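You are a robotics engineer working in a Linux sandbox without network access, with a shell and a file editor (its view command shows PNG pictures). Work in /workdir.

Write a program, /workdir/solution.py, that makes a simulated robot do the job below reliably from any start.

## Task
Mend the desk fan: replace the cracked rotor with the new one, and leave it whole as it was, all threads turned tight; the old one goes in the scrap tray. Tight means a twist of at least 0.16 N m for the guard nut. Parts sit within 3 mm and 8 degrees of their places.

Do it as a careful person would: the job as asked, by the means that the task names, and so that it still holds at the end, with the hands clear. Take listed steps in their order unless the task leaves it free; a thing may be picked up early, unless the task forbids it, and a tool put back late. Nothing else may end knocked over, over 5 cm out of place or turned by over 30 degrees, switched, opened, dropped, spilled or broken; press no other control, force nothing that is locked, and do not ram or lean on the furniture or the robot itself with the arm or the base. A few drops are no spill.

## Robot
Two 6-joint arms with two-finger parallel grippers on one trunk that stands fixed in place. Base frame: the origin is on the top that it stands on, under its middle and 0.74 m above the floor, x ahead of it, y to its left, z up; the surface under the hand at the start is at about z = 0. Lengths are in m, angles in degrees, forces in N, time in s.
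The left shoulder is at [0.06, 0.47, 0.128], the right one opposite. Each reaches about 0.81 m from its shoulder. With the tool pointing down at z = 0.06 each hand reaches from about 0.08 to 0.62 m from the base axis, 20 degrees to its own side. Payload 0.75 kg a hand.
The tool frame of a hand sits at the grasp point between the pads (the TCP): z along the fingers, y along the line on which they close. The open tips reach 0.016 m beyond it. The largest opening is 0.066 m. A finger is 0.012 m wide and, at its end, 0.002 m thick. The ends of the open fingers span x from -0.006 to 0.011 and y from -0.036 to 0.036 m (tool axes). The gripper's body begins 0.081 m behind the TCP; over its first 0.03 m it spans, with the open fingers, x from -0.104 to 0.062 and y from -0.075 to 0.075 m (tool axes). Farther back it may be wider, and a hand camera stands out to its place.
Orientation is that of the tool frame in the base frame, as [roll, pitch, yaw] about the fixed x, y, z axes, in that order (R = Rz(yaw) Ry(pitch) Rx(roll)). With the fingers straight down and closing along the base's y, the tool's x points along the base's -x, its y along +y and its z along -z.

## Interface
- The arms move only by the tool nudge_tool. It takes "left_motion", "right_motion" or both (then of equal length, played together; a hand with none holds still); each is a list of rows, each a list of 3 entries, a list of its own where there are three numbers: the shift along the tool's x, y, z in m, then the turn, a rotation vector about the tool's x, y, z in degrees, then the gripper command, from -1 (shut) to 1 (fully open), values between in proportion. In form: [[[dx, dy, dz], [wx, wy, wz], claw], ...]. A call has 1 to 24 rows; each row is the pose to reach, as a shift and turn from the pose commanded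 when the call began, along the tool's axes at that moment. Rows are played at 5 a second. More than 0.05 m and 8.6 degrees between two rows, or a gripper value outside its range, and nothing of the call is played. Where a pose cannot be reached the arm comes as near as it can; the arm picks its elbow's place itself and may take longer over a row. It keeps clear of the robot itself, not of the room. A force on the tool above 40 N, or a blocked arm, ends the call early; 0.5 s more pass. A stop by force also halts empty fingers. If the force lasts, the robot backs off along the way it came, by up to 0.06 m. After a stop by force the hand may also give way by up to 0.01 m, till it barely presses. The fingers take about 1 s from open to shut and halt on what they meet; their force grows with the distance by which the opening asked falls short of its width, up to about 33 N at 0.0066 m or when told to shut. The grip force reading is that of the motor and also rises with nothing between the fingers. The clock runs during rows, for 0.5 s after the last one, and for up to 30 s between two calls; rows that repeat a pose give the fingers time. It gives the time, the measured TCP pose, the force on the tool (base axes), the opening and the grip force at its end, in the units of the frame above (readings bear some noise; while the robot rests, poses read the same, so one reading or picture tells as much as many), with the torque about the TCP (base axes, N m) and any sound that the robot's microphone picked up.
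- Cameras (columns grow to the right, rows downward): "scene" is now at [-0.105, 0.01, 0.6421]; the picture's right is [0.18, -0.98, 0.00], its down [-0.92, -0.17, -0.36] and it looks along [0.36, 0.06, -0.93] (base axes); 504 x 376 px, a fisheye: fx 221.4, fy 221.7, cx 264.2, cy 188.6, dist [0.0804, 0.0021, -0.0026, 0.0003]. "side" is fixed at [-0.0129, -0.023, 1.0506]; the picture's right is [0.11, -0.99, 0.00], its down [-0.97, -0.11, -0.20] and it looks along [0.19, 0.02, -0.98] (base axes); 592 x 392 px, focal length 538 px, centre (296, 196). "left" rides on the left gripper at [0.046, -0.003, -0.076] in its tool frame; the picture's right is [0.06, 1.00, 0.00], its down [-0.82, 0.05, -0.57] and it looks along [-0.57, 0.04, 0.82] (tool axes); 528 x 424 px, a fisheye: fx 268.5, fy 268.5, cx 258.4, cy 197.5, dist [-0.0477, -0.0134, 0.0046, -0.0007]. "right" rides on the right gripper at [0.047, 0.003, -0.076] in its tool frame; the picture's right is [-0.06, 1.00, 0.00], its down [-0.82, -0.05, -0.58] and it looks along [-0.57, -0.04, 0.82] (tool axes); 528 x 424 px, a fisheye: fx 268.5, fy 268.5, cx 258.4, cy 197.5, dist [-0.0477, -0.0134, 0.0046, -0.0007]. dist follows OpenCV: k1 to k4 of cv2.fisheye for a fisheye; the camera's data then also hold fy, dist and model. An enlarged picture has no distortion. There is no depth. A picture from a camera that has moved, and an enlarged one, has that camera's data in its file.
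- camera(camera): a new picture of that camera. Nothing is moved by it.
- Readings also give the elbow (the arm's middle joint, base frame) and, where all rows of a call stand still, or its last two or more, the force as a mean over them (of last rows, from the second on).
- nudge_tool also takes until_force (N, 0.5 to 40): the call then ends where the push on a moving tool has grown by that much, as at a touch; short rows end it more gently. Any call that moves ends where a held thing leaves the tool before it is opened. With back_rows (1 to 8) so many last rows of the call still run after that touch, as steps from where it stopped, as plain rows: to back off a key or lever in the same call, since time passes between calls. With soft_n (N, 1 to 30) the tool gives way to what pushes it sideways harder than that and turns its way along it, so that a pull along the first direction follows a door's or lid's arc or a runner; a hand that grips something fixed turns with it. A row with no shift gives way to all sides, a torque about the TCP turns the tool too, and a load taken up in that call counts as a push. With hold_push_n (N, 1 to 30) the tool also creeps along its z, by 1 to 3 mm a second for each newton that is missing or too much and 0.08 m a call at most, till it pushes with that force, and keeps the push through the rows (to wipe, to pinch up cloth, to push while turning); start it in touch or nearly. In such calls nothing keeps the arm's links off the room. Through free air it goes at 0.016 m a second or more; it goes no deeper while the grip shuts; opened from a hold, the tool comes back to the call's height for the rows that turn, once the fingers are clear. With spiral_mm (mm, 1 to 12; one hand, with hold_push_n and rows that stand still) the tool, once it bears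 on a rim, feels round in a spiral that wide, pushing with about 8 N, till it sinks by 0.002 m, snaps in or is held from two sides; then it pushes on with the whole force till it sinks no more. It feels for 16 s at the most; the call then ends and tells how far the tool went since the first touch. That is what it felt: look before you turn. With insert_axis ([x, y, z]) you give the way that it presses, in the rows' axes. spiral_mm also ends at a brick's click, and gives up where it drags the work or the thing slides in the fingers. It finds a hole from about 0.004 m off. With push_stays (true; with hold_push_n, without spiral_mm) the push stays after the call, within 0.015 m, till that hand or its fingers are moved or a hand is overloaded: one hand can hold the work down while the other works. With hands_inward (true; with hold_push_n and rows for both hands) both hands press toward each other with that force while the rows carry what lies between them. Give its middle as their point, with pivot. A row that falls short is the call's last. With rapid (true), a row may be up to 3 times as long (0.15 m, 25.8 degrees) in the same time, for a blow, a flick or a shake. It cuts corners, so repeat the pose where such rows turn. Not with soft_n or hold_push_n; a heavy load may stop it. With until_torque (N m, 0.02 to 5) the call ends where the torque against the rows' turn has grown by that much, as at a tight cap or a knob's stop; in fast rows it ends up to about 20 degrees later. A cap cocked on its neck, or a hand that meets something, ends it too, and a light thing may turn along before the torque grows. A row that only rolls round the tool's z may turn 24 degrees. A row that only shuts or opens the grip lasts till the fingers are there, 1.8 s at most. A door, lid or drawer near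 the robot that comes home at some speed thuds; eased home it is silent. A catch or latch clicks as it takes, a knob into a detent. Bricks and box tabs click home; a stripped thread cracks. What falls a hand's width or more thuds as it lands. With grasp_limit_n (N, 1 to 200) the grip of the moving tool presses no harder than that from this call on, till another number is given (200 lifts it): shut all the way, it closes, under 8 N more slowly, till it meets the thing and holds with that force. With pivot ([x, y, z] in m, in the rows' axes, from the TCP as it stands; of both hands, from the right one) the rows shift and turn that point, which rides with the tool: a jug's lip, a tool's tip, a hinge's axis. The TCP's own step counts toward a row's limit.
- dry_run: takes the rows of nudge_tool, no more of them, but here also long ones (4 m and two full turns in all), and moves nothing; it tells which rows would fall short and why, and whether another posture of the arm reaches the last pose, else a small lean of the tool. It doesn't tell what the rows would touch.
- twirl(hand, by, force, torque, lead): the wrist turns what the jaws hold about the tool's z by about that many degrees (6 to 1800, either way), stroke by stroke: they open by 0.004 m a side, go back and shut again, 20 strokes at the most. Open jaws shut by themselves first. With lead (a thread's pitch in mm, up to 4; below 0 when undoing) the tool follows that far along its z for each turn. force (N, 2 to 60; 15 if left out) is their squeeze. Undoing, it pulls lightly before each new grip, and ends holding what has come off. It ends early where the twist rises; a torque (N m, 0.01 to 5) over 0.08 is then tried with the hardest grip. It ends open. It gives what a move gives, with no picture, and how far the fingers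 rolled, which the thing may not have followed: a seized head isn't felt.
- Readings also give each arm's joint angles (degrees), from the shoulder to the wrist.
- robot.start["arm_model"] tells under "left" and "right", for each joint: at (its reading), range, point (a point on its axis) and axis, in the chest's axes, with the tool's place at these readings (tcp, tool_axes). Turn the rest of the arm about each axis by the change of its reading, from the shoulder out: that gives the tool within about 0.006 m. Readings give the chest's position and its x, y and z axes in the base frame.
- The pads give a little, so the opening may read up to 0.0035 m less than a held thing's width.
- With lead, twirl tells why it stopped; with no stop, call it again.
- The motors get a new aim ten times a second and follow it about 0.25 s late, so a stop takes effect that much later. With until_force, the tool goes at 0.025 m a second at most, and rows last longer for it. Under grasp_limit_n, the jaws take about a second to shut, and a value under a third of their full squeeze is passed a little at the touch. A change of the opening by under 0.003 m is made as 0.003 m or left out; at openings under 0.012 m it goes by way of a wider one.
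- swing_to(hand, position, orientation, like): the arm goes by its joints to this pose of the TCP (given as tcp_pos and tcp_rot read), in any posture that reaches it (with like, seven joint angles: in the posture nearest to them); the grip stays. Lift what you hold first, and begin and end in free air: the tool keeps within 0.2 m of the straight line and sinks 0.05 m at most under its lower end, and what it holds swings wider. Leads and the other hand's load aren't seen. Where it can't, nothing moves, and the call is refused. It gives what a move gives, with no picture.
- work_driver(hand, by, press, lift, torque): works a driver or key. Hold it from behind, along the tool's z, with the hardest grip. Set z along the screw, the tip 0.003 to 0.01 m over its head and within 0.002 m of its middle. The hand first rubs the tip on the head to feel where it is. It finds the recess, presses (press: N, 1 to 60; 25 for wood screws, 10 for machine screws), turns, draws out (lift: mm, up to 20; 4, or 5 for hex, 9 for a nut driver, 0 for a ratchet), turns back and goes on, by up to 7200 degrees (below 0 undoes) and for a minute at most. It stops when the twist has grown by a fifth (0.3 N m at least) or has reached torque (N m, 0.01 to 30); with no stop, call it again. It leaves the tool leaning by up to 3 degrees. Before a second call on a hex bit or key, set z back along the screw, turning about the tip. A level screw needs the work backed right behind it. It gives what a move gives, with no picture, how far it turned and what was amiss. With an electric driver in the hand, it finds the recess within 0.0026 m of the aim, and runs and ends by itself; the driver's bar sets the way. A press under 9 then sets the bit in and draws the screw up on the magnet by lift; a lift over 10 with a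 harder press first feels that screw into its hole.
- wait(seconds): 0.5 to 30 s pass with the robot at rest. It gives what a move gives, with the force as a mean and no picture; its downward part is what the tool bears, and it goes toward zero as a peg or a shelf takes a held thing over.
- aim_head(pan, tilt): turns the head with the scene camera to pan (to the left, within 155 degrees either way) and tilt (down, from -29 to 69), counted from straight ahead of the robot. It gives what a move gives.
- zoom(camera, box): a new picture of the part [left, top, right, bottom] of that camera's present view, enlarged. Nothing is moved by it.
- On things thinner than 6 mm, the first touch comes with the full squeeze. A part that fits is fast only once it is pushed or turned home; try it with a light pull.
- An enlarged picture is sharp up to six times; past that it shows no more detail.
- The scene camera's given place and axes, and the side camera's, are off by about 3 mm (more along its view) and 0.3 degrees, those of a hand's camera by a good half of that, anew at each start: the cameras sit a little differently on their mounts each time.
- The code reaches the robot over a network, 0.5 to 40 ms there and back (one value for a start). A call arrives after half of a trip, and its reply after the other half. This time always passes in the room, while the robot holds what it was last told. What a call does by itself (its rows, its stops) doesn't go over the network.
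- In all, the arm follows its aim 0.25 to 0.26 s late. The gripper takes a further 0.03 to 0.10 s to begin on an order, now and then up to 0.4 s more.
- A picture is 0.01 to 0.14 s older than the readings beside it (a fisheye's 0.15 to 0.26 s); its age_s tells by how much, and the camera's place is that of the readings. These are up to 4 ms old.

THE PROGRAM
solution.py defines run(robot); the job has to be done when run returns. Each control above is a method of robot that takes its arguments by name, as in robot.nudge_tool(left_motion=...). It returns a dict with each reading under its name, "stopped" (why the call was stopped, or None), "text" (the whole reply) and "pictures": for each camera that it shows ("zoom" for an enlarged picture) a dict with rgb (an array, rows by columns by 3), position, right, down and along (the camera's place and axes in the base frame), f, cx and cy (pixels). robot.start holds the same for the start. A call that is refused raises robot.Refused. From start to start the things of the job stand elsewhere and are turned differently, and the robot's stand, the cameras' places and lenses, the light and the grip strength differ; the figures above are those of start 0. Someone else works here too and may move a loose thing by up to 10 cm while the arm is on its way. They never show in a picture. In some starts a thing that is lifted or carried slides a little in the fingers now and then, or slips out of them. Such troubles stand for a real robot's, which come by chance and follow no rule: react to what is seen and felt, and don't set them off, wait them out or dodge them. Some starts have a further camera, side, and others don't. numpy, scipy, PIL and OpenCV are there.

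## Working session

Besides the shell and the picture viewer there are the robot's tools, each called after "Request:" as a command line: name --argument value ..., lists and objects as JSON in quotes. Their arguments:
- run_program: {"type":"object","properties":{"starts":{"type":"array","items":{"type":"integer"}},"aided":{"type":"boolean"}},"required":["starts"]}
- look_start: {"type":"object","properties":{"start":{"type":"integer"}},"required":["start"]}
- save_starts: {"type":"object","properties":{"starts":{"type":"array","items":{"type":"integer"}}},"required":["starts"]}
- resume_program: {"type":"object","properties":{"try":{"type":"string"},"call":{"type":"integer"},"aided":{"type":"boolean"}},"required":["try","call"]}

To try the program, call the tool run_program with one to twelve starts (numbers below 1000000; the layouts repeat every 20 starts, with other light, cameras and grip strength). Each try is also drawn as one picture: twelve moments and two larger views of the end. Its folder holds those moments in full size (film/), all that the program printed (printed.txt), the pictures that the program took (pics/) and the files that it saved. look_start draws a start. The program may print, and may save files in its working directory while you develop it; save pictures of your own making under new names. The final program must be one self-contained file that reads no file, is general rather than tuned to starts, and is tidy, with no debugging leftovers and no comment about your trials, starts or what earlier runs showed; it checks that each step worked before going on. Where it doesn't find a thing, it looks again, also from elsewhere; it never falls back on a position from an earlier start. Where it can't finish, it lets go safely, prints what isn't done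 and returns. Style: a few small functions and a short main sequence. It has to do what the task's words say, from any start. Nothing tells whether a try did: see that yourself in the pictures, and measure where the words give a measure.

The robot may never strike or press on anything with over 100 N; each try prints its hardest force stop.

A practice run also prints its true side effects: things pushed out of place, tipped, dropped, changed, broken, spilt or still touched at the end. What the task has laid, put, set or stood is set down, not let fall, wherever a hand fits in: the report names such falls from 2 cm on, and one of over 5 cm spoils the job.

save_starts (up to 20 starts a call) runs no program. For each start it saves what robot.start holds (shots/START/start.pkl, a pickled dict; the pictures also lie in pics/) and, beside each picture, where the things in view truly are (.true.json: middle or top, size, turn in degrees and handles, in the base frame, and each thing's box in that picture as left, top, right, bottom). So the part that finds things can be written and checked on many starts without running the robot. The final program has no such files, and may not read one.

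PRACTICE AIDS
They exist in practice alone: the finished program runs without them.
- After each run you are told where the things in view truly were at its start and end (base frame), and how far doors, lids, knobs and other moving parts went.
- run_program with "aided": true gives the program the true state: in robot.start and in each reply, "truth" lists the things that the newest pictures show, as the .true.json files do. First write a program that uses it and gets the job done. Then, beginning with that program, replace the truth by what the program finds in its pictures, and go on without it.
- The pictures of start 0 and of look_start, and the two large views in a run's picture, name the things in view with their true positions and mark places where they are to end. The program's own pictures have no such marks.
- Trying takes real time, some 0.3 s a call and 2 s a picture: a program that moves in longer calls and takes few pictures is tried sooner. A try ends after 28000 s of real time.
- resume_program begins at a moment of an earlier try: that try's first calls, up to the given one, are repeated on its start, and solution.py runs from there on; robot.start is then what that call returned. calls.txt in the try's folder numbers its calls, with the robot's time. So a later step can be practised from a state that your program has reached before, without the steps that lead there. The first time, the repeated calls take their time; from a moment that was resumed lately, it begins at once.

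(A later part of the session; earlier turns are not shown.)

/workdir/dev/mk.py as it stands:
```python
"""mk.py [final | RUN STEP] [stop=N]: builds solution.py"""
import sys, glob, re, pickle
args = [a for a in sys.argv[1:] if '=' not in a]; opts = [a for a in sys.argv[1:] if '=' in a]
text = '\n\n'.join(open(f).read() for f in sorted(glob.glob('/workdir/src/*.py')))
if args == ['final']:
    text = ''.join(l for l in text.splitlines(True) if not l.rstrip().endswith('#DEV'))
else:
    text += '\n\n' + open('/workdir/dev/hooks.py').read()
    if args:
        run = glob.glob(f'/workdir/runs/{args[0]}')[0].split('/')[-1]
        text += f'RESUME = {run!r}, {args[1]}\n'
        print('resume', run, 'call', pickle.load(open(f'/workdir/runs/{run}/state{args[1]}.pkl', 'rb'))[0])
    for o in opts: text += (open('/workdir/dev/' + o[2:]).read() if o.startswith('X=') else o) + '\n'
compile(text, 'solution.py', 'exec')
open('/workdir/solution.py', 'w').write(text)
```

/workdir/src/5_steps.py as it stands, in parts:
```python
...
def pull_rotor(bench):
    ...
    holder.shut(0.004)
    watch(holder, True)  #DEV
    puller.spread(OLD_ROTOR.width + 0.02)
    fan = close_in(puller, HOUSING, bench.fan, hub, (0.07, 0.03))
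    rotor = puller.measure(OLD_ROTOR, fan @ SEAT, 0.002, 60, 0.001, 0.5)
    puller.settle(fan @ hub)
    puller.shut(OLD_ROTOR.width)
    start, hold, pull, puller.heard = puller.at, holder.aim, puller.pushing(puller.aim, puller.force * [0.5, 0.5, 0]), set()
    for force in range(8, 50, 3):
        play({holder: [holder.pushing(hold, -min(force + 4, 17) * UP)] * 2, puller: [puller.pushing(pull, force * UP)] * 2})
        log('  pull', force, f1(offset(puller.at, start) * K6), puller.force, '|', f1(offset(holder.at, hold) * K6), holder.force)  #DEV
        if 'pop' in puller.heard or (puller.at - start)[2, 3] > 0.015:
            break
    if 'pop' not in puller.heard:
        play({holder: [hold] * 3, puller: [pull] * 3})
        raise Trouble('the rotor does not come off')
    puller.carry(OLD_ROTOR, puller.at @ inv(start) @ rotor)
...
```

```bash
cd /workdir; sed -n 135,196p runs/068_start75/log.txt | cut -c1-230; echo; grep -n "undone -102" -B32 runs/068_start74/log.txt | cut -c1-200
```

```text
 273  402   fit guard S q 0.22 n 246 d [-6.6 1.7 -0.0 -0.1 -0.3 -11.6] sd [2.2 0.6 3.2 0.4 0.5 0.4] at [300.5 -85.1 99.0] y-110 t0.3 TRUE [69.0 -181.0 9.0] y0.0 t0
 274  402   fit guard S q 0.07 n 246 d [16.8 12.4 -0.5 0.0 0.2 -7.8] sd [1.4 2.4 3.7 1.0 0.9 0.7] at [88.8 -463.6 3.5] y-98 t0.2 TRUE [69.0 -181.0 9.0] y0.0 t0
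 275  402   fit guard S q 0.11 n 246 d [-18.0 10.4 -2.9 -1.4 0.5 37.1] sd [0.4 2.3 3.1 0.5 0.7 0.5] at [-72.0 491.4 1.1] y-53 t1.5 TRUE [69.0 -181.0 9.0] y0.0 t0
 276  402   fit guard S q 0.80 n 246 d [-12.9 -0.7 4.2 -0.1 0.7 -89.9] sd [0.2 0.2 0.7 0.3 0.3 0.1] at [65.1 -179.7 8.2] y-180 t0.6 TRUE [69.0 -181.0 9.0] y0.0 t0
 276  402 ==== step 3 scrapping the cracked rotor
 281  406   fit fan S q 0.23 n 246 d [-4.0 -2.8 -2.5 1.5 -0.2 19.9] sd [1.3 0.3 2.0 0.4 0.4 0.5] at [303.2 -89.6 96.5] y-79 t1.5 TRUE [310.0 -89.0 53.0] y-99.0 t0
 281  406   fit fan S q 0.99 n 257 d [0.9 -0.2 -0.4 -0.1 -0.1 -0.2] sd [0.4 0.1 0.6 0.1 0.1 0.2] at [308.0 -87.0 98.6] y-99 t0.2 TRUE [310.0 -89.0 53.0] y-99.0 t0
 284  409   fit scrap tray S q 0.93 n 80 d [-5.7 -5.2 7.3 0.0 0.0 -31.4] sd [0.4 0.3 0.7 0.3 0.3 0.2] at [204.3 193.8 7.3] y-121 t0.0 TRUE [211.0 193.0 15.0] y-122.0 t0
 288  420   fit fan r q 0.96 n 237 d [4.3 0.2 1.0 -0.4 -0.8 -1.7] sd [0.1 0.2 0.2 0.3 0.3 0.2] at [312.4 -86.8 100.0] y-101 t0.9 TRUE [310.0 -89.0 53.0] y-99.0 t0
 288  420   tilt right [0.2 -0.9 0.0]
 289  423   settle 1 [-0.9 0.8 -0.4 -0.2 0.3 -0.2] bias [-0.5 1.1 1.1 0.1 0.1 -0.1]
 290  423   fit fan r q 0.94 n 235 d [0.2 -0.6 0.8 0.0 -0.1 0.1] sd [0.1 0.2 0.2 0.3 0.2 0.2] at [311.9 -87.0 100.1] y-101 t0.1 TRUE [310.0 -89.0 53.0] y-99.0 t0
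 292  427   settle 1 [0.7 0.9 0.3 0.2 -0.1 0.1] bias [-0.0 1.7 1.3 0.3 -0.0 -0.1]
 294  428     true [('k fan', [0.31, -0.087, 0.053], -98.0, 0), ('rotor', [0.308, -0.089, 0.078], -98.0, 0)]
 298  436   fit fan l q 0.80 n 225 d [3.4 -1.6 -6.0 0.3 -0.5 -1.2] sd [0.2 0.2 0.1 0.3 0.2 0.2] at [311.4 -88.7 93.0] y-100 t0.5 TRUE [310.0 -87.0 53.0] y-98.0 t0
 298  436   tilt left [2.9 0.4 0.0]
 300  441   settle 2 [-1.0 -1.2 1.9 -0.3 0.1 -0.1] bias [-0.5 -2.0 5.9 -0.7 -0.2 0.0]
 301  441   fit fan l q 0.81 n 202 d [-0.6 0.8 1.1 -0.2 -0.0 -0.3] sd [0.2 0.2 0.1 0.2 0.2 0.2] at [310.3 -88.2 94.2] y-101 t0.2 TRUE [310.0 -87.0 53.0] y-98.0 t0
 302  441   fit cracked rotor l q 0.76 n 82 d [-0.1 -0.2 0.2 0.0 -0.2 -10.1] sd [0.1 0.2 0.2 0.4 0.2 0.2] at [310.2 -88.5 60.3] y-111 t0.3 TRUE [308.0 -89.0 78.0] y-98.0 t0
 303  444   settle 1 [-0.2 0.4 -1.2 0.2 0.0 -0.0] bias [-0.6 -1.7 5.1 -0.6 -0.2 0.0]
 305  446   !! nudge_tool ['stopped in row 2 (left hand): the force on the tool passed its limit at 40 N (the readings are from after the stop); the commanded pose is now the measured one']
 305  446 TROUBLE scrapping the cracked rotor stopped in row 2 (left hand): the force on the tool passed its limit at 40 N (the readings are from after the stop); the commanded pose is now the measured one
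 327  478   fit fan S q 0.24 n 246 d [-4.8 -1.1 -2.4 1.6 -0.0 22.0] sd [1.2 0.2 1.8 0.4 0.4 0.5] at [303.2 -88.1 96.6] y-77 t1.6 TRUE [310.0 -87.0 53.0] y-98.0 t0
 327  478   fit fan S q 0.99 n 257 d [-0.2 1.8 -0.3 -0.1 -0.1 1.8] sd [0.4 0.1 0.6 0.1 0.2 0.2] at [307.8 -85.2 98.7] y-97 t0.2 TRUE [310.0 -87.0 53.0] y-98.0 t0
 330  481   fit scrap tray S q 0.91 n 80 d [-5.7 -5.2 7.3 -0.0 0.0 -31.4] sd [0.4 0.3 0.7 0.3 0.3 0.2] at [204.3 193.8 7.3] y-121 t0.0 TRUE [211.0 193.0 15.0] y-122.0 t0
 334  493   fit fan r q 0.96 n 233 d [3.7 0.5 0.8 -0.1 -0.1 -1.8] sd [0.1 0.2 0.2 0.3 0.3 0.2] at [311.5 -84.7 99.8] y-99 t0.2 TRUE [310.0 -87.0 53.0] y-98.0 t0
 334  493   tilt right [0.1 -0.8 0.0]
 335  496   settle 1 [-0.1 -0.6 0.2 -0.2 -0.2 -0.1] bias [-0.1 1.3 1.4 0.2 -0.2 -0.2]
 336  496   fit fan r q 0.94 n 235 d [0.3 -0.3 -0.0 0.1 -0.1 0.2] sd [0.1 0.2 0.2 0.3 0.2 0.2] at [311.7 -84.8 99.8] y-99 t0.1 TRUE [310.0 -87.0 53.0] y-98.0 t0
 338  499   settle 1 [-0.3 -0.1 -0.2 0.1 0.0 0.1] bias [-0.3 1.2 1.3 0.2 -0.1 -0.1]
 340  500     true [('k fan', [0.31, -0.085, 0.053], -96.0, 0), ('rotor', [0.308, -0.087, 0.078], -96.0, 0)]
 344  508   fit fan l q 0.81 n 222 d [3.0 -2.2 -6.0 0.0 0.1 -1.4] sd [0.2 0.2 0.1 0.3 0.2 0.2] at [310.8 -87.4 93.0] y-99 t0.1 TRUE [310.0 -85.0 53.0] y-96.0 t0
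 344  508   tilt left [2.8 0.5 0.0]
 346  514   settle 2 [-0.1 0.7 -0.5 0.1 0.1 -0.2] bias [-0.2 -1.5 6.5 -0.7 -0.3 0.0]
 347  514   fit fan l q 0.79 n 203 d [-0.4 0.5 1.1 -0.1 -0.1 -0.3] sd [0.2 0.2 0.1 0.2 0.2 0.2] at [310.5 -86.9 94.1] y-99 t0.2 TRUE [310.0 -85.0 53.0] y-96.0 t0
 348  514   fit cracked rotor l q 0.80 n 89 d [-0.1 -0.2 0.1 0.1 -0.1 -10.1] sd [0.1 0.2 0.2 0.4 0.2 0.2] at [310.4 -87.2 60.2] y-109 t0.2 TRUE [308.0 -87.0 78.0] y-96.0 t0
 349  516   settle 1 [0.6 -0.1 -0.8 0.1 0.1 0.2] bias [0.2 -1.5 5.9 -0.6 -0.2 0.2]
 351  519   !! nudge_tool ['stopped in row 2 (left hand): the force on the tool passed its limit at 40 N (the readings are from after the stop); the commanded pose is now the measured one']
 351  519 TROUBLE scrapping the cracked rotor stopped in row 2 (left hand): the force on the tool passed its limit at 40 N (the readings are from after the stop); the commanded pose is now the measured one
 373  550   fit fan S q 0.22 n 246 d [-7.3 1.5 0.1 0.1 -0.2 14.0] sd [2.2 0.7 3.1 0.5 0.5 0.4] at [300.5 -83.7 99.1] y-83 t0.3 TRUE [310.0 -86.0 53.0] y-96.0 t0
 373  550   fit fan S q 0.99 n 257 d [0.3 1.2 -0.2 -0.1 -0.1 1.3] sd [0.4 0.1 0.6 0.1 0.1 0.2] at [308.1 -84.0 98.8] y-96 t0.2 TRUE [310.0 -86.0 53.0] y-96.0 t0
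 376  553   fit scrap tray S q 0.91 n 80 d [-5.7 -5.2 7.3 0.1 0.0 -31.3] sd [0.4 0.3 0.7 0.3 0.3 0.2] at [204.3 193.8 7.3] y-121 t0.1 TRUE [211.0 193.0 15.0] y-122.0 t0
 380  564   fit fan r q 0.96 n 233 d [4.0 0.8 -0.1 0.1 0.1 -1.8] sd [0.1 0.2 0.2 0.3 0.3 0.2] at [312.1 -83.2 98.9] y-98 t0.2 TRUE [310.0 -86.0 53.0] y-96.0 t0
 380  564   tilt right [0.2 -0.9 0.0]
 381  568   settle 1 [0.4 -0.4 0.6 0.2 0.1 0.0] bias [0.0 1.0 1.7 0.3 -0.1 -0.1]
 382  568   fit fan r q 0.96 n 233 d [-0.2 -0.3 1.1 0.0 -0.1 0.3] sd [0.1 0.2 0.2 0.3 0.2 0.2] at [312.0 -83.6 100.0] y-98 t0.1 TRUE [310.0 -86.0 53.0] y-96.0 t0
 384  571   settle 1 [-0.4 0.5 0.3 -0.2 -0.0 0.0] bias [-0.3 1.3 2.0 0.2 -0.1 -0.1]
 386  572     true [('k fan', [0.31, -0.085, 0.053], -95.0, 0), ('rotor', [0.308, -0.086, 0.078], -95.0, 0)]
 390  580   fit fan l q 0.81 n 225 d [2.6 -2.1 -6.4 0.2 -0.0 -1.4] sd [0.2 0.3 0.1 0.3 0.3 0.2] at [310.7 -86.1 92.6] y-97 t0.2 TRUE [310.0 -85.0 53.0] y-95.0 t0
 390  580   tilt left [2.9 0.7 0.0]
 392  586   settle 2 [-0.8 0.3 0.0 -0.0 -0.0 -0.1] bias [0.0 -1.7 8.7 -1.0 -0.5 0.3]
 393  586   fit fan l q 0.79 n 205 d [-0.1 0.5 0.8 -0.2 -0.0 -0.4] sd [0.2 0.2 0.1 0.2 0.2 0.2] at [310.7 -85.8 93.4] y-98 t0.2 TRUE [310.0 -85.0 53.0] y-95.0 t0
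 394  586   fit cracked rotor l q 0.77 n 84 d [-0.1 -0.7 0.9 0.0 -0.1 -10.0] sd [0.1 0.2 0.3 0.4 0.2 0.2] at [310.6 -86.6 60.3] y-108 t0.2 TRUE [308.0 -86.0 78.0] y-95.0 t0
 396  590   settle 2 [-0.0 -0.6 -1.0 0.0 0.1 -0.1] bias [-0.2 -1.8 6.3 -0.8 -0.2 0.1]
 398  592   pull 8 [-0.1 0.4 0.0 0.1 0.2 0.2] [-1.6  0.9 -7.5] | [0.7 -2.1 -2.5 -0.5 0.7 -0.6] [ 1.1 -3.3 21.7]
 399  593   pull 11 [-0.6 1.2 0.3 0.5 0.3 0.1] [ 0.5 -2.4 -9.3] | [0.5 -2.1 -2.6 -0.3 0.2 0.1] [-2.5 -4.7 28.1]
 400  594   pull 14 [-0.9 1.5 0.6 0.7 0.3 -0.0] [ -7.8  12.9 -18.3] | [0.1 -2.1 -2.7 -0.3 0.2 0.2] [ 4.6 -1.3 37. ]
 401  595   !! nudge_tool ['heard: pop']
 401  595   pull 17 [0.2 -0.3 7.8 0.0 0.2 -0.3] [ -3.3   7.  -11.3] | [0.8 -1.8 -2.8 -0.4 0.7 -0.8] [-0.9 -4.7 28.8]
 402  596   popped [-3.6 5.7 14.7 2.2 1.3 -0.4] [-8.1 14.4 -4. ]
 412  608   fit cracked rotor l q 0.84 n 68 d [-0.1 0.3 -0.1 0.4 -1.4 1.0] sd [0.2 0.2 0.2 0.5 0.3 0.3] at [306.2 -80.8 119.4] y-107 t2.1 TRUE [303.0 -80.0 136.0] y-94.0 t2
 414  612   fit cracked rotor l q 0.81 n 67 d [0.0 0.1 0.0 0.1 0.0 0.0] sd [0.1 0.2 0.2 0.5 0.3 0.3] at [202.5 194.4 47.4] y-115 t0.5 TRUE [201.0 193.0 64.0] y-101.0 t1

366- 661  982   fit fan l q 0.80 n 82 d [-1.0 1.5 -0.1 0.2 -0.2 1.5] sd [0.3 0.2 0.3 0.2 0.2 0.2] at [383.2 109.7 99.8] y-107 t0.1 TRUE [358.0 27.0 53.0] y-108.0 t0
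367- 661  982   misfit [0.9 -0.5 -0.7] [-8.8 10.2  0.9]
368- 662  982     true [('k fan', [0.358, 0.027, 0.053], -108.0, 0), ('d nut', [0.385, 0.113, 0.113], 45.0, 6)]
369- 671 1001   fit nut l q 0.98 n 61 d [0.5 -1.2 0.5 -0.0 0.0 0.0] sd [0.1 0.3 0.6 0.1 0.1 0.1] at [386.6 110.8 103.8] y-88 t0.0 TRUE [387.0 114.0 112.0] y72.0 t0
370- 672 1003   settle 1 [-0.2 0.8 -1.3 0.1 0.1 -0.0] bias [1.2 -0.1 4.3 -0.4 -0.4 0.0]
371- 674 1010   stroke 280 j7 139.6 twist 0.03 [387.8 111.7 126.8] 0.0243 [ 3.9 -3.9  8.7]
372- 680 1018   fit nut l q 1.00 n 60 d [-0.7 -1.0 -0.8 -0.0 0.0 0.0] sd [0.1 0.3 0.6 0.1 0.1 0.1] at [387.1 110.8 103.5] y-88 t0.0 TRUE [388.0 114.0 111.0] y154.0 t0
373- 681 1020   settle 1 [-0.5 -0.2 -1.5 0.1 0.1 -0.1] bias [0.8 -0.2 3.3 -0.3 -0.3 -0.0]
374- 683 1027   stroke 280 j7 139.5 twist 0.08 [387.4 112.0 126.4] 0.0248 [-1.8  1.3  5. ]
375- 689 1035   fit nut l q 0.97 n 60 d [-0.4 -1.2 -1.4 -0.0 0.0 0.0] sd [0.1 0.3 0.6 0.1 0.1 0.1] at [387.0 110.8 102.5] y-88 t0.0 TRUE [388.0 114.0 110.0] y-125.0 t0
376- 691 1039   settle 2 [0.1 0.1 -0.9 0.2 0.0 0.1] bias [0.0 -0.5 2.4 -0.1 -0.2 0.1]
377- 693 1046   stroke 280 j7 138.9 twist 0.07 [387.1 112.1 123.9] 0.0246 [0.3 0.5 4.9]
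378- 699 1054   fit nut l q 1.00 n 60 d [0.0 -0.9 0.1 -0.0 0.0 0.0] sd [0.1 0.3 0.5 0.1 0.1 0.1] at [387.1 111.2 101.5] y-88 t0.0 TRUE [388.0 114.0 110.0] y-44.0 t0
379- 700 1056   settle 1 [0.2 0.2 -0.2 -0.0 0.1 0.0] bias [0.2 -0.3 2.3 -0.1 -0.1 0.1]
380- 702 1062   stroke 280 j7 139.3 twist 0.09 [386.7 112.3 120.9] 0.024 [0.1 1.5 4.6]
381- 708 1070   fit nut l q 0.98 n 58 d [-0.0 -0.4 2.3 0.0 0.0 -0.0] sd [0.1 0.3 0.6 0.1 0.1 0.1] at [386.7 111.9 100.7] y-88 t0.0 TRUE [388.0 115.0 109.0] y37.0 t0
382- 708 1070   settle 0 [0.5 -0.4 -0.4 -0.5 -0.2 -0.0] bias [0.2 -0.3 2.3 -0.1 -0.1 0.1]
383- 710 1078   stroke 280 j7 139.5 twist 0.03 [385.9 112.3 124.1] 0.0246 [ 1.7 -0.3 -0.1]
384- 716 1087   fit nut l q 0.98 n 61 d [0.4 -0.6 -0.3 -0.0 0.0 0.0] sd [0.1 0.3 0.5 0.1 0.1 0.1] at [385.8 112.6 100.2] y-88 t0.0 TRUE [387.0 115.0 108.0] y119.0 t0
385- 717 1089   settle 1 [-0.3 0.2 1.3 -0.2 -0.0 -0.1] bias [-0.1 -0.2 3.2 -0.3 -0.1 0.0]
386- 719 1096   stroke 280 j7 139.6 twist 0.01 [386.3 113.6 120.6] 0.0248 [-8.9  9.9  0.1]
387- 725 1104   fit nut l q 1.00 n 60 d [-0.7 -0.9 1.3 -0.0 0.0 -0.0] sd [0.1 0.3 0.6 0.1 0.1 0.1] at [385.6 112.7 99.3] y-88 t0.0 TRUE [386.0 115.0 107.0] y-161.0 t0
388- 727 1108   settle 2 [0.7 -0.7 1.3 -0.2 -0.3 -0.1] bias [1.2 -0.8 3.3 -0.3 -0.5 -0.1]
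389- 729 1115   !! nudge_tool ['stopped in row 24 (left hand): the torque grew by the amount asked; the commanded pose is now the measured one']
390- 729 1115   stroke 280 j7 131.4 twist -0.32 [386.8 114.8 119.3] 0.0243 [ 1.7 -0.2  0.1]
391- 735 1122   fit nut l q 1.00 n 61 d [0.1 -0.6 1.7 0.0 -0.0 -0.0] sd [0.1 0.3 0.7 0.1 0.1 0.1] at [386.6 114.0 98.7] y-88 t0.0 TRUE [387.0 117.0 107.0] y-74.0 t0
392- 741 1135   settle 5 [-0.1 -0.2 -2.7 -0.0 -0.1 0.2] bias [2.4 0.2 -3.0 0.5 0.3 -1.7]
393- 743 1137   !! nudge_tool ['stopped in row 2 (left hand): the torque grew by the amount asked; the commanded pose is now the measured one']
394- 743 1137   stroke 280 j7 -136.1 twist -0.39 [386.4 114.3 122.7] 0.0243 [ 7.1 -6.7  4.6]
395- 744 1138   tighten -136.4 twist 0.15 0.0243
396- 745 1139   tighten -134.9 twist 0.30 0.024
397- 746 1139   tighten -133.3 twist 0.34 0.024
398: 747 1141   undone -102.30000000000004
```

View /workdir/runs/068_start75/film.png

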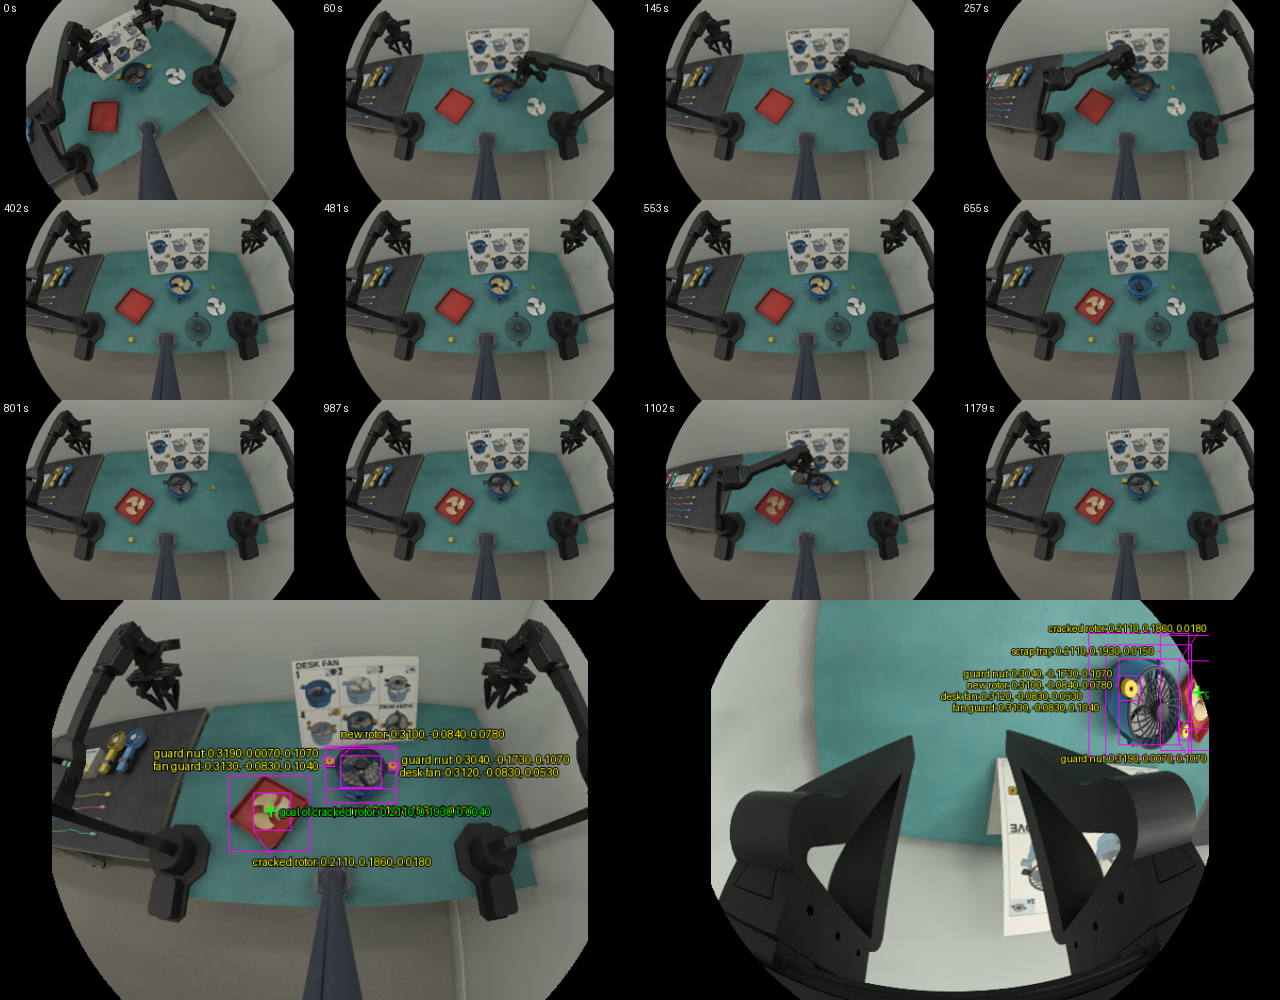

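```bash
cd /workdir; cat dev/tp.py; python3 dev/tp.py 068_start75 right 291 306; python3 dev/tp.py 068_start75 left 302 306;  python3 dev/tp.py 068_start75 right 348 352; python3 dev/tp.py 068_start75 left 348 352; python3 dev/tp.py 068_start75 right 395 402; python3 dev/tp.py 068_start75 left 395 402
```

```text
"""tp.py RUN side a b: readings of calls a..b"""
import sys, pickle, numpy as np
run, side, a, b = sys.argv[1], sys.argv[2], int(sys.argv[3]), int(sys.argv[4])
f = open(f'/workdir/runs/{run}/tape.pkl', 'rb'); pickle.load(f)
while True:
    try: n, name, kw, r = pickle.load(f)
    except EOFError: break
    if n > b: break
    if n < a: continue
    rows = kw.get(side + '_motion')
    if r['pictures']: print(n, name, kw, [p.get('age_s') for p in r['pictures'].values()]); continue
    print(n, name, len(rows) if rows else '-', rows and (np.round(np.array(rows[-1][0]) * 1000, 1).tolist(), np.round(rows[-1][1], 1).tolist(), round(rows[-1][2], 2)), *(r.get(side + '_' + k) for k in ('tcp_pos', 'tcp_rot', 'force', 'wrist_torque', 'opening', 'finger_force')), 'j7', r.get(side + '_joint angles', [0])[-1], (r['stopped'] or '')[:60])
291 nudge_tool 2 ([0.0, 0.0, -0.0], [-0.0, 0.0, 0.0], -0.52) [0.2438, -0.1125, 0.1219] [179.0, -40.6, 110.1] [-0.7, -0.7, 3.0] [0.05, 0.07, -0.02] 0.016 0.0 j7 86.6 
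292 nudge_tool 8 ([-19.5, -0.8, 22.4], [0.1, -0.0, 0.1], -0.52) [0.2432, -0.1131, 0.0928] [179.3, -40.6, 109.7] [-0.1, -2.6, 4.4] [0.02, 0.32, 0.14] 0.016 0.1 j7 80.7 
293 nudge_tool 2 ([-0.0, 0.0, 0.0], [0.0, 0.0, -0.0], -1.0) [0.2442, -0.113, 0.0923] [179.7, -40.8, 109.0] [0.1, -3.1, 6.1] [-0.33, -0.04, -0.06] 0.0043 30.8 j7 80.8 
294 camera {'camera': 'right'} [0.2]
295 nudge_tool - None [0.2442, -0.113, 0.0923] [179.7, -40.8, 109.0] [0.2, -3.8, 6.8] [-0.43, -0.11, -0.05] 0.0043 30.7 j7 80.8 
296 nudge_tool - None [0.2442, -0.113, 0.0923] [179.8, -40.9, 108.8] [0.3, -3.4, 6.5] [-0.42, -0.07, -0.09] 0.0043 30.9 j7 80.8 
297 nudge_tool - None [0.2442, -0.113, 0.0923] [179.8, -40.9, 108.8] [-0.5, -3.2, 7.4] [-0.38, -0.05, -0.03] 0.0043 30.6 j7 80.8 
298 camera {'camera': 'left'} [0.224]
299 nudge_tool - None [0.2442, -0.113, 0.0923] [179.8, -40.9, 108.8] [0.1, -3.5, 6.3] [-0.34, -0.06, -0.07] 0.0043 31.4 j7 80.8 
300 nudge_tool - None [0.2442, -0.113, 0.0923] [179.8, -40.9, 108.8] [0.1, -3.4, 6.6] [-0.38, -0.04, -0.06] 0.0043 30.4 j7 80.8 
301 camera {'camera': 'left'} [0.245]
302 camera {'camera': 'left'} [0.221]
303 nudge_tool - None [0.2442, -0.113, 0.0923] [179.8, -40.9, 108.8] [0.4, -3.1, 6.0] [-0.36, -0.04, -0.09] 0.0043 30.8 j7 80.8 
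304 nudge_tool - None [0.2442, -0.1129, 0.0923] [179.6, -40.9, 109.2] [0.7, -2.4, 6.4] [-0.28, 0.03, 0.08] 0.0043 30.8 j7 80.5 
305 nudge_tool 2 ([-15.8, -5.4, 10.4], [1.7, -2.1, 0.6], -1.0) [0.2441, -0.113, 0.0923] [179.9, -40.9, 108.7] [0.2, 1.8, 0.2] [-0.3, -0.06, 0.06] 0.0043 30.2 j7 80.9 stopped in row 2 (left hand): the force on the tool passed i
306 nudge_tool - None [0.2442, -0.113, 0.0924] [179.9, -40.9, 108.7] [0.6, 1.0, 0.6] [-0.29, -0.12, -0.04] 0.0043 31.0 j7 80.9 
302 camera {'camera': 'left'} [0.221]
303 nudge_tool 8 ([10.6, -2.3, 25.4], [0.1, -0.4, 0.4], 0.59) [0.3115, -0.0838, 0.0942] [177.7, 23.3, 76.5] [-2.0, 3.2, 2.1] [-0.12, 0.0, 0.03] 0.0523 0.2 j7 -46.1 
304 nudge_tool 2 ([0.0, 0.0, 0.0], [-0.0, -0.0, -0.0], -1.0) [0.3105, -0.0834, 0.092] [178.2, 23.1, 76.6] [2.8, -2.4, 7.4] [0.43, 0.26, -0.16] 0.0328 30.6 j7 -46.1 
305 nudge_tool 2 ([-13.6, 6.0, -21.5], [-1.9, -2.6, 0.5], -1.0) [0.3105, -0.0837, 0.0921] [178.1, 23.0, 76.4] [-2.6, 3.3, -0.7] [-0.14, -0.18, 0.05] 0.0328 31.8 j7 -46.2 stopped in row 2 (left hand): the force on the tool passed i
306 nudge_tool 2 ([-3.7, -0.1, -4.0], [-0.3, -0.5, 0.1], -1.0) [0.3105, -0.0837, 0.0921] [178.1, 23.0, 76.4] [-0.4, 1.7, -3.2] [-0.06, 0.1, -0.07] 0.0324 31.1 j7 -46.2 
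348 camera {'camera': 'left'} [0.235]
349 nudge_tool - None [0.2452, -0.1124, 0.0919] [-179.8, -40.4, 110.2] [-2.2, -6.8, 5.5] [-0.14, -0.05, -0.32] 0.0043 31.5 j7 80.7 
350 nudge_tool - None [0.2452, -0.1124, 0.0919] [-179.8, -40.4, 110.2] [-1.8, -6.4, 5.5] [-0.09, 0.03, -0.23] 0.0043 31.0 j7 80.7 
351 nudge_tool 2 ([-15.7, -5.5, 10.5], [1.8, -2.1, 0.6], -1.0) [0.2453, -0.1124, 0.0919] [-179.5, -40.5, 109.6] [0.2, 0.7, 0.0] [-0.25, -0.2, -0.24] 0.0043 30.8 j7 81.0 stopped in row 2 (left hand): the force on the tool passed i
352 nudge_tool - None [0.2452, -0.1125, 0.0919] [-179.4, -40.5, 109.5] [-0.1, 0.2, 0.9] [-0.28, -0.26, -0.23] 0.0043 30.4 j7 81.0 
348 camera {'camera': 'left'} [0.235]
349 nudge_tool 8 ([12.6, -1.9, 26.4], [0.1, -0.0, 0.5], 0.59) [0.3108, -0.082, 0.0937] [177.6, 23.1, 77.8] [-3.3, 6.0, 1.6] [-0.07, -0.04, 0.07] 0.0526 0.0 j7 -44.6 
350 nudge_tool 2 ([-0.0, -0.0, -0.0], [-0.0, 0.0, 0.0], -1.0) [0.3106, -0.0816, 0.0932] [177.7, 23.0, 77.9] [8.3, -12.7, 13.3] [0.58, 0.33, -0.17] 0.0324 30.5 j7 -44.6 
351 nudge_tool 2 ([-17.2, 9.5, -23.6], [-2.6, -3.5, 0.5], -1.0) [0.3107, -0.0821, 0.0933] [177.7, 23.0, 77.6] [-0.4, 0.2, -0.9] [-0.4, -0.23, 0.11] 0.0324 31.5 j7 -44.8 stopped in row 2 (left hand): the force on the tool passed i
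352 nudge_tool 2 ([-3.6, 0.8, -4.9], [-0.4, -0.6, -0.0], -1.0) [0.3107, -0.0821, 0.0933] [177.7, 23.0, 77.6] [-7.1, 12.9, -6.9] [-0.49, -0.15, 0.13] 0.0324 30.7 j7 -44.7 
395 nudge_tool - None [0.2461, -0.1137, 0.0925] [-179.8, -40.7, 111.5] [-1.7, -3.5, 5.0] [-0.05, -0.01, -0.32] 0.0043 30.9 j7 79.3 
396 nudge_tool - None [0.2461, -0.1137, 0.0925] [-179.8, -40.7, 111.5] [-1.8, -4.2, 5.6] [-0.09, -0.03, -0.32] 0.0043 30.6 j7 79.3 
397 nudge_tool - None [0.2461, -0.1137, 0.0925] [-179.8, -40.7, 111.5] [-0.7, -4.0, 5.5] [-0.04, -0.04, -0.3] 0.0043 31.2 j7 79.3 
398 nudge_tool 2 ([-15.6, -5.5, 10.5], [1.8, -2.0, 0.7], -1.0) [0.2462, -0.1137, 0.0924] [-180.0, -40.8, 111.8] [1.1, -3.3, 21.7] [0.03, 0.52, 0.22] 0.0043 31.4 j7 79.0 
399 nudge_tool 2 ([-3.8, -1.2, 2.8], [0.4, -0.5, 0.2], -1.0) [0.246, -0.1137, 0.0923] [179.2, -40.8, 113.0] [-2.5, -4.7, 28.1] [-0.27, -0.16, 0.05] 0.0043 30.7 j7 78.0 
400 nudge_tool 2 ([-2.5, -0.8, 1.9], [0.3, -0.3, 0.1], -1.0) [0.2456, -0.1137, 0.0922] [179.2, -40.8, 113.1] [4.6, -1.3, 37.0] [-0.73, 0.04, 0.47] 0.0043 30.7 j7 78.0 
401 nudge_tool 2 ([-0.0, 0.0, 0.0], [-0.0, -0.0, -0.0], -1.0) [0.2463, -0.1134, 0.0921] [179.9, -40.9, 111.6] [-0.9, -4.7, 28.8] [0.07, 0.34, 0.01] 0.0043 31.2 j7 78.9 
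402 nudge_tool - None [0.2465, -0.1133, 0.0921] [179.8, -40.8, 111.7] [-0.6, -5.6, 28.8] [0.05, 0.32, -0.02] 0.0043 31.0 j7 78.8 
395 nudge_tool 8 ([12.2, -2.1, 26.4], [0.1, -0.2, 0.4], 0.59) [0.3118, -0.0814, 0.0947] [177.4, 23.3, 79.3] [-2.4, 6.1, 2.3] [0.1, 0.12, -0.05] 0.0526 0.0 j7 -43.0 
396 nudge_tool 9 ([0.9, -0.3, 1.5], [0.3, 0.2, 0.0], 0.59) [0.3115, -0.0804, 0.0932] [177.6, 23.0, 79.3] [-4.1, 6.6, 1.5] [0.26, 0.05, -0.06] 0.0526 0.0 j7 -43.1 
397 nudge_tool 2 ([0.0, 0.0, 0.0], [-0.0, 0.0, -0.0], -1.0) [0.3106, -0.0809, 0.0934] [177.7, 23.1, 79.3] [-9.0, 17.7, 0.3] [-0.46, 0.06, 0.02] 0.0324 31.2 j7 -43.0 
398 nudge_tool 2 ([-7.5, -1.9, -16.7], [-0.2, -0.9, 0.4], -1.0) [0.3105, -0.0805, 0.0934] [177.9, 23.0, 79.6] [-1.6, 0.9, -7.5] [-0.6, -0.56, 0.26] 0.0324 30.1 j7 -42.8 
399 nudge_tool 2 ([-5.3, 1.3, -7.5], [-0.5, -0.9, 0.2], -1.0) [0.31, -0.0797, 0.0937] [178.1, 22.7, 79.6] [0.5, -2.4, -9.3] [0.08, -0.42, 0.23] 0.0324 30.7 j7 -42.7 
400 nudge_tool 2 ([-5.3, 1.3, -7.3], [-0.5, -0.9, 0.2], -1.0) [0.3097, -0.0794, 0.094] [178.2, 22.5, 79.5] [-7.8, 12.9, -18.3] [-0.23, -0.53, 0.29] 0.0324 30.8 j7 -42.7 
401 nudge_tool 2 ([-5.4, 1.4, -7.3], [-0.5, -0.9, 0.2], -1.0) [0.3108, -0.0812, 0.1012] [177.9, 23.1, 79.1] [-3.3, 7.0, -11.3] [-0.16, -0.16, 0.07] 0.0324 30.8 j7 -43.0 
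402 nudge_tool 4 ([18.0, -6.3, 14.2], [3.0, 5.2, -1.1], -1.0) [0.307, -0.0752, 0.1081] [179.5, 21.2, 79.7] [-8.1, 14.4, -4.0] [-0.43, -0.14, 0.07] 0.0324 30.6 j7 -41.8 
```

```bash
cd /workdir; for d in runs/06[0-8]*; do echo $d; grep -E "  pull " $d/log.txt | sed -E 's/.*pull ([0-9]+) \[[^]]*\] (\[[^]]*\]) \| \[[^]]*\] (\[[^]]*\])/\1 \2 \3/' | tr -s ' ' | tr '\n' ';' | cut -c1-330; echo; done
```

```text
runs/060_start64
8 [-1.1 2.8 -6.5] [-1.1 -5.8 24. ];11 [ 3.7 -4.4 -6.8] [ 2.8 -0.8 30.7];14 [ -2.2 5.7 -10.1] [-0.1 -3.2 31.6];

runs/060_start76
8 [ 0.6 -0.5 -9.3] [11. 6.5 27.6];11 [ 2.6 -3.7 -6.9] [ 8.4 2.4 32. ];14 [ 1.8 -1.8 -11.2] [ 2.7 -3.2 32.5];17 [ -2.4 5.2 -10.7] [ 1.7 -1.6 31.6];

runs/060_start81
8 [ -1.1 7.6 -10.6] [-3.8 -5. 22.4];11 [ -3. 10.4 -13.7] [-2.4 -6.3 27.2];14 [ -4. 12.7 -23.3] [ -7.5 -14.2 29.6];17 [ -3.2 7.8 -11. ] [ -6.7 -13.3 29.9];

runs/060_start87
8 [-0.8 -0.7 -1.2] [-2.9 -6.2 21.4];11 [-11. 14.9 -16.3] [ 3.6 -2.3 33.7];14 [-11.9 15.8 -19.2] [ 5.3 -1.7 38.4];17 [ -7.1 11.2 -13. ] [ 3.5 -1.2 35. ];

runs/060_start97
8 [ 3. -3.7 -5.3] [-1.8 -5.1 23.6];11 [ 4.1 -7. -7.1] [-2.2 -3.3 26.5];14 [ 0.3 -0.6 -11. ] [-1.8 -7.3 31.9];17 [ 2.2 -2.9 -6.6] [-0.3 -2.9 31.1];

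runs/060_start98
8 [ 4.3 -5.4 -4.7] [ 1.7 -4.5 22.3];11 [ 7.3 -7.3 -5.9] [ 1.5 -8. 26.5];14 [ 10.7 -12.8 -3.7] [-1.5 -7.6 26.3];17 [ 0.5 -2. -15.1] [ -2.1 -10. 29.5];20 [ 0.9 -0.4 -19.9] [-1.6 -6.4 30.4];23 [ 3.4 -3.7 -20.4] [ -4.1 -10.3 28.2];26 [ 1.5 1.9 -10.8] [ -4.3 -12.2 28.1];

runs/061_start37
8 [-3.8 6.6 -8.2] [ 0.6 -3.6 25.4];11 [-11.5 17.5 -17.8] [-2.4 -8. 30.2];14 [-3.2 5.5 -9.8] [-2.3 -5.8 29.2];

runs/061_start56
8 [ 1.3 -6. -8.5] [ 0.6 -2.6 25. ];11 [ -1.3 -2.2 -14.1] [ -7.8 -10.6 23.7];14 [ -0.5 -3.3 -15.6] [ -6.9 -10.8 28. ];17 [ -3.2 2.2 -10. ] [ -7.1 -10.9 27.3];

runs/061_start64

runs/061_start79
8 [ -0.9 -0.6 -11.8] [ 3. -0.1 23.9];11 [ -2.2 4. -15.9] [ 6.6 4.1 30.6];14 [ 0. -0.7 -19.8] [ 3. 2.3 32.2];17 [ -3.7 4.3 -10.6] [ 1.4 0.6 33.8];

runs/061_start80
8 [ 0.1 2.6 -6.8] [ 1. -2.2 21.9];11 [ -1.7 2.2 -10.5] [ 5.1 -2.3 32.8];14 [ -1.9 8.2 -14.2] [ 1.3 -5. 32.8];17 [ -1.5 4.1 -17.6] [ 0.2 -5.5 31.6];20 [ -1.4 5.9 -11.1] [-0.8 -4. 28.6];

runs/061_start82
8 [ 17.2 -29. 1.9] [ 0.1 -3.1 21.2];11 [ 1.9 -1.7 -9.1] [-0.3 -2.6 29.4];14 [ 2.1 -2.8 -11.7] [-1. -2.8 28. ];17 [ 1.6 -1. -15.5] [-1.2 -4.4 32.5];20 [ 7.1 -8.6 -13.3] [-2.2 -5.1 32.2];23 [ -6.9 13. -24.2] [-3.6 -0.5 28.8];26 [ 1.5 1.1 -9.7] [-1.2 -3.7 29.7];

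runs/061_start87
8 [-3.8 5.8 -9.6] [-1.8 -5.5 22.7];11 [ -3.3 4.2 -12.2] [ 0.2 -3.7 30.8];14 [-3.9 7.5 -8.8] [ 2. -1.4 30.9];

runs/061_start97
8 [-2.9 2. -6.7] [ 0.6 -3.5 24.8];11 [-2.7 4. -9.8] [ 4.1 -1.6 31.3];14 [ -4.8 7. -10. ] [-1. -2.1 30. ];

runs/062_start64
8 [-11. 16.8 -12.1] [ 6. 1.3 28.1];11 [ -5.8 11.2 -11.6] [ 1.2 -3.5 30.3];14 [ -6.4 13.2 -10.6] [ 4.7 0.5 32.8];

runs/062_start77
8 [-3.7 5.2 -8.7] [-2.3 -4.8 22.7];11 [ -2.3 2.9 -11. ] [-1.3 -4.1 26.6];14 [ -3.7 6.8 -15.7] [-3. -6.3 29.2];17 [ -5.1 6.9 -16.9] [-4.5 -9.6 31.3];20 [ -6.8 9.2 -20.8] [ -8.7 -10.9 28.5];23 [ -4.7 11.1 -23.4] [-3.1 -9.1 31.2];26 [ 2.3 -0.5 -9.7] [-2.6 -6. 30.6];

runs/062_start82
8 [-10. 18.7 -10.1] [-3.9 -7. 19.3];11 [-10.4 15.6 -14. ] [-3.9 -5.1 26.2];14 [-12.2 21.4 -18.3] [ 0. -7.9 31.6];17 [ -8.4 12.8 -19.8] [ 0.1 -2.2 29.1];20 [ -4.2 7.7 -11.4] [ 0.1 -0.6 27.1];

runs/063_start56
8 [-2.3 2.1 -5.8] [-3.4 -4.9 19.8];11 [-0.5 -2.6 -8.7] [ 6.2 3.2 29.2];14 [-2.4 4.4 -9.3] [ 4.3 1.6 30.6];

runs/063_start76
8 [ -4. 4.6 -11. ] [-3.3 -4.7 22.1];11 [ 1.6 -0.2 -8.8] [-3.9 -5.1 26.6];14 [ 1.8 -2.4 -11.4] [-3. -6.1 29.2];17 [ -1.8 0.7 -17.1] [-3.2 -5.8 29.6];20 [ -1.1 3. -10. ] [-5.7 -8.8 29.7];

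runs/063_start79
8 [-0.4 -2.3 -7.2] [ 1.4 0.5 19.9];11 [ -2.4 8.5 -15.7] [ 2.7 0.2 26.3];14 [ -2. 13.9 -20.9] [ 5.7 1.2 32.6];17 [-2. -2.3 -6.8] [ 3.7 -1.3 32.5];

runs/064_start3

runs/064_start56

runs/064_start79

runs/064_start8

runs/065_start3

runs/066_start3

runs/067_start2

runs/067_start3

runs/067_start5

runs/067_start64

runs/067_start79

runs/067_start8

runs/068_start70
8 [-3.5 4.7 -7.8] [ 5.9 4.4 28.5];11 [ -8.5 9.5 -16.6] [-1.4 -5.1 28.3];14 [-10. 10.4 -18. ] [-2.6 -6. 32.4];17 [ -2.4 2.5 -16.2] [-2.5 -6.9 30.5];20 [ -5. 8.8 -11.5] [-1.9 -4.4 28.8];

runs/068_start71
8 [ -1.4 10.1 -11.4] [-2.5 -9.8 23.5];11 [-1.3 3.5 -8.3] [ -9.7 -15.4 26.6];14 [ -3.9 6. -13.6] [ -5.3 -10.1 32. ];17 [ -3.3 8.2 -11.7] [ -4.6 -10.8 32.1];

runs/068_start72
8 [ -4.9 8.6 -11.4] [ 3.1 -2.4 25.3];11 [ -8. 14.2 -17.1] [-1.6 -5.6 27.3];14 [ -7.6 14.1 -17. ] [-3. -7.7 30.6];17 [ -8.6 16. -19.9] [-3.2 -8.6 31. ];20 [ -3.8 7.3 -10.9] [-3.6 -6.8 29.6];

runs/068_start73
8 [-15. 21.9 -11.4] [-3.3 -5.6 23.3];11 [-4.5 8.6 -4.5] [-0.6 -4.4 25.6];

runs/068_start74
8 [ 0.4 0.4 -7. ] [-2.4 -4.8 22.9];11 [ -8.8 8.8 -14.4] [-3.5 -9.6 26.9];14 [ -9.6 10.5 -18.9] [-3.8 -8.7 31.7];17 [ -7.3 8.9 -17.8] [ -6.5 -11.8 29.3];20 [-10.1 12.1 -24.5] [ -6.5 -12.4 30.5];23 [-0.6 1.1 -6.7] [-4.4 -9.9 28.8];

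runs/068_start75
8 [-1.6 0.9 -7.5] [ 1.1 -3.3 21.7];11 [ 0.5 -2.4 -9.3] [-2.5 -4.7 28.1];14 [ -7.8 12.9 -18.3] [ 4.6 -1.3 37. ];17 [ -3.3 7. -11.3] [-0.9 -4.7 28.8];
grep: runs/065_start3/log.txt: No such file or directory
grep: runs/066_start3/log.txt: No such file or directory
```

```bash
cd /workdir; sed -i 's/    for force in range(8, 50, 3):/    for force in range(2, 50, 3):/' src/5_steps.py; grep -n "range(2, 50" src/5_steps.py; python3 dev/mk.py 068_start75 3; cat dev/hooks.py | head -80; for r in 050_start17 051_start0 051_start10 051_start2 055_start50 056_start77 057_start84 061_start82; do echo $r; grep -E "TROUBLE.*passed" runs/$r/log.txt | cut -c1-110; done
```

```text
415:    for force in range(2, 50, 3):
resume 068_start75 call 276
DEBUG = {}
K6 = np.array([1000, 1000, 1000, 1, 1, 1])
np.set_printoptions(precision=4, suppress=True, linewidth=200)
FITS = []
QUIET = False
TAPE = None
RESUME = None
STOP_AT = 99
def f1(x): return '[' + ' '.join('%.1f' % v for v in x) + ']'
def log(*a):
    if not QUIET: print('%4d %4.0f' % (TAPE.n, TAPE.time) if TAPE else '', *a, **({'file': TAPE.log, 'flush': True} if TAPE and TAPE.live else {}))
def overlay(view, dbg, text):
    im = np.clip(view.rgb, 0, 255).astype(np.uint8)
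    im = cv2.resize(im, None, fx=2, fy=2, interpolation=cv2.INTER_CUBIC)
    if 'uv' in dbg:
        for uv, n, s, m, st in zip(dbg['uv'], dbg['n'], dbg['shift'], dbg['miss'], dbg['strength']):
            q = (uv + n * (s - m) + .5) * 2 - .5
            cv2.circle(im, (int(round(q[0])), int(round(q[1]))), 2, (0, 255, 0) if abs(m) < 1 and st > .25 else (255, 0, 0), -1)
    cv2.putText(im, text, (5, 30), 0, 1, (255, 0, 255), 2)
    return im
def log_fit(view, part, guess, fits, spread):
    import os
    T, q = max(fits, key=lambda f: f[1].sum() - ((f[0] - guess)[2, 3] / spread[2])**2); q = q.mean(); DEBUG.clear()
    refine(view, T, part.edges, spread, T, (2,))
    n = TAPE.n if TAPE else 0
    if TAPE and TAPE.live:
        os.makedirs('fits', exist_ok=True)
        cv2.imwrite('fits/%04d_%s.jpg' % (n, part.name.replace(' ', '')), overlay(view, DEBUG, '%d %s %.2f' % (n, part.name, q))[..., ::-1])
    else:
        FITS.append((n, part, view, dict(DEBUG), guess, T, q))
    true = ''
    names = {'fan': 'desk fan', 'guard': 'fan guard', 'nut': 'guard nut'}
    c = [t for t in (TAPE.truth if TAPE else []) if t['name'] == names.get(part.name, part.name) and 'centre' in t]
    if c:
        t = min(c, key=lambda t: norm(np.array(t['centre']) - T[:3, 3]))
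        true = 'TRUE %s y%s t%s' % (f1(np.array(t['centre']) * 1000), t.get('yaw'), t.get('tilt'))
    log('  fit', part.name, view.hand.side[0] if view.hand else 'S', 'q %.2f' % q, 'n', len(DEBUG.get('uv', [])), 'd', f1(offset(T, guess) * K6), 'sd', f1(DEBUG.get('sd', np.zeros(6)) * K6), 'at', f1(T[:3, 3] * 1000), 'y%.0f t%.1f' % (bearing(T[:, 0]), tilt_of(T)), true)
PLAIN = ('left_', 'right_', 'chest', 'head', 'time_s', 'left joints', 'right joints', 'stops so far')
def packed(reply):
    r = dict(reply)
    r['pictures'] = {k: dict(p, rgb=cv2.imencode('.png', np.ascontiguousarray(p['rgb']))[1]) for k, p in (reply.get('pictures') or {}).items()}
    return r
def unpacked(r):
    return dict(r, pictures={k: dict(p, rgb=cv2.imdecode(p['rgb'], 1)) for k, p in r['pictures'].items()})
class Tape:
    live = True
    def __init__(self, robot):
        import pickle
        self.robot, self.Refused, self.n, self.time, self.truth = robot, robot.Refused, 0, 0, []
        self.file, self.log = open('tape.pkl', 'wb'), open('log.txt', 'w')
        self.start = robot.start; self.aided = 'truth' in robot.start
        if RESUME:
            self.start = unpacked(pickle.load(open(f'/workdir/runs/{RESUME[0]}/tape.pkl', 'rb')))
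        pickle.dump(packed(self.start), self.file)
    def __getattr__(self, name):
        import pickle
        def call(**kw):
            reply = getattr(self.robot, name)(**kw)
            self.n += 1; self.time = reply.get('time_s') or self.time
            if reply.get('pictures'): self.truth = reply.get('truth') or []
            pickle.dump((self.n, name, kw, packed(reply)), self.file); self.file.flush()
            extra = [l for l in reply['text'].split('\n') if l and not l.startswith(PLAIN)]
            if extra and name not in ('camera', 'zoom'): log('  !!', name, extra)
            return reply
        return call
WATCH = False
def watch(hand, always=False):
    if (WATCH or always) and TAPE.aided:
        TAPE.camera(camera=hand.side)
        log('    true', [(t['name'][-5:], t['centre'], t['yaw'], t['tilt']) for t in TAPE.truth if 'centre' in t and 'goal' not in t['name'] and (t['name'] == 'desk fan' or norm(np.array(t['centre']) - hand.at[:3, 3]) < .08)])
KEEP = ('robot', 'other', 'hands', 'left', 'right', 'load')
def snapshot(bench, done, name):
    import pickle
    if done >= STOP_AT: raise SystemExit
    log('==== step', done, name)
    if TAPE.live: pickle.dump((TAPE.n, [{k: v for k, v in vars(o).items() if k not in KEEP} for o in (bench, *bench.hands)]), open(f'state{done}.pkl', 'wb'))
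def restore(bench):
    import pickle
    if not RESUME: return 0
    TAPE.n, states = pickle.load(open(f'/workdir/runs/{RESUME[0]}/state{RESUME[1]}.pkl', 'rb'))
050_start17
 488  684 TROUBLE doing up the right nut stopped in row 13 (right hand): the force on the tool passed its limi
051_start0
 312  464 TROUBLE scrapping the cracked rotor stopped in row 2 (left hand): the force on the tool passed its l
051_start10
 256  400 TROUBLE taking the guard off stopped in row 2 (left hand): the force on the tool passed its limit at
051_start2
 100  159 TROUBLE taking the right nut off stopped in row 2 (right hand): the force on the tool passed its lim
 121  185 TROUBLE clearing away stopped in row 1 (right hand): the force on the tool passed its limit at 43 N 
 337  493 TROUBLE scrapping the cracked rotor stopped in row 2 (left hand): the force on the tool passed its l
055_start50
 607  917 TROUBLE doing up the left nut stopped in row 18 (left hand): the force on the tool passed its limit 
 626  938 TROUBLE doing up the left nut stopped in row 18 (left hand): the force on the tool passed its limit 
 645  958 TROUBLE doing up the left nut stopped in row 19 (left hand): the force on the tool passed its limit 
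 664  979 TROUBLE doing up the left nut stopped in row 18 (left hand): the force on the tool passed its limit 
056_start77
 317  467 TROUBLE scrapping the cracked rotor stopped in row 2 (left hand): the force on the tool passed its l
057_start84
 874 1252 TROUBLE doing up the left nut stopped in row 4 (left hand): the force on the tool passed its limit a
 877 1256 TROUBLE clearing away stopped in row 5 (left hand): the force on the tool passed its limit at 40 N (
 879 1259 TROUBLE clearing away stopped in row 6 (left hand): the force on the tool passed its limit at 40 N (
 882 1263 TROUBLE clearing away stopped in row 4 (left hand): the force on the tool passed its limit at 40 N (
 883 1264 TROUBLE doing up the left nut stopped in row 4 (left hand): the force on the tool passed its limit a
 886 1268 TROUBLE clearing away stopped in row 5 (left hand): the force on the tool passed its limit at 40 N (
 888 1271 TROUBLE clearing away stopped in row 6 (left hand): the force on the tool passed its limit at 40 N (
 890 1274 TROUBLE clearing away stopped in row 6 (left hand): the force on the tool passed its limit at 40 N (
 891 1275 TROUBLE doing up the left nut stopped in row 3 (left hand): the force on the tool passed its limit a
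 894 1279 TROUBLE clearing away stopped in row 4 (left hand): the force on the tool passed its limit at 40 N (
 896 1282 TROUBLE clearing away stopped in row 6 (left hand): the force on the tool passed its limit at 40 N (
 899 1286 TROUBLE clearing away stopped in row 4 (left hand): the force on the tool passed its limit at 40 N (
061_start82
 315  469 TROUBLE scrapping the cracked rotor stopped in row 2 (left hand): the force on the tool passed its l
```

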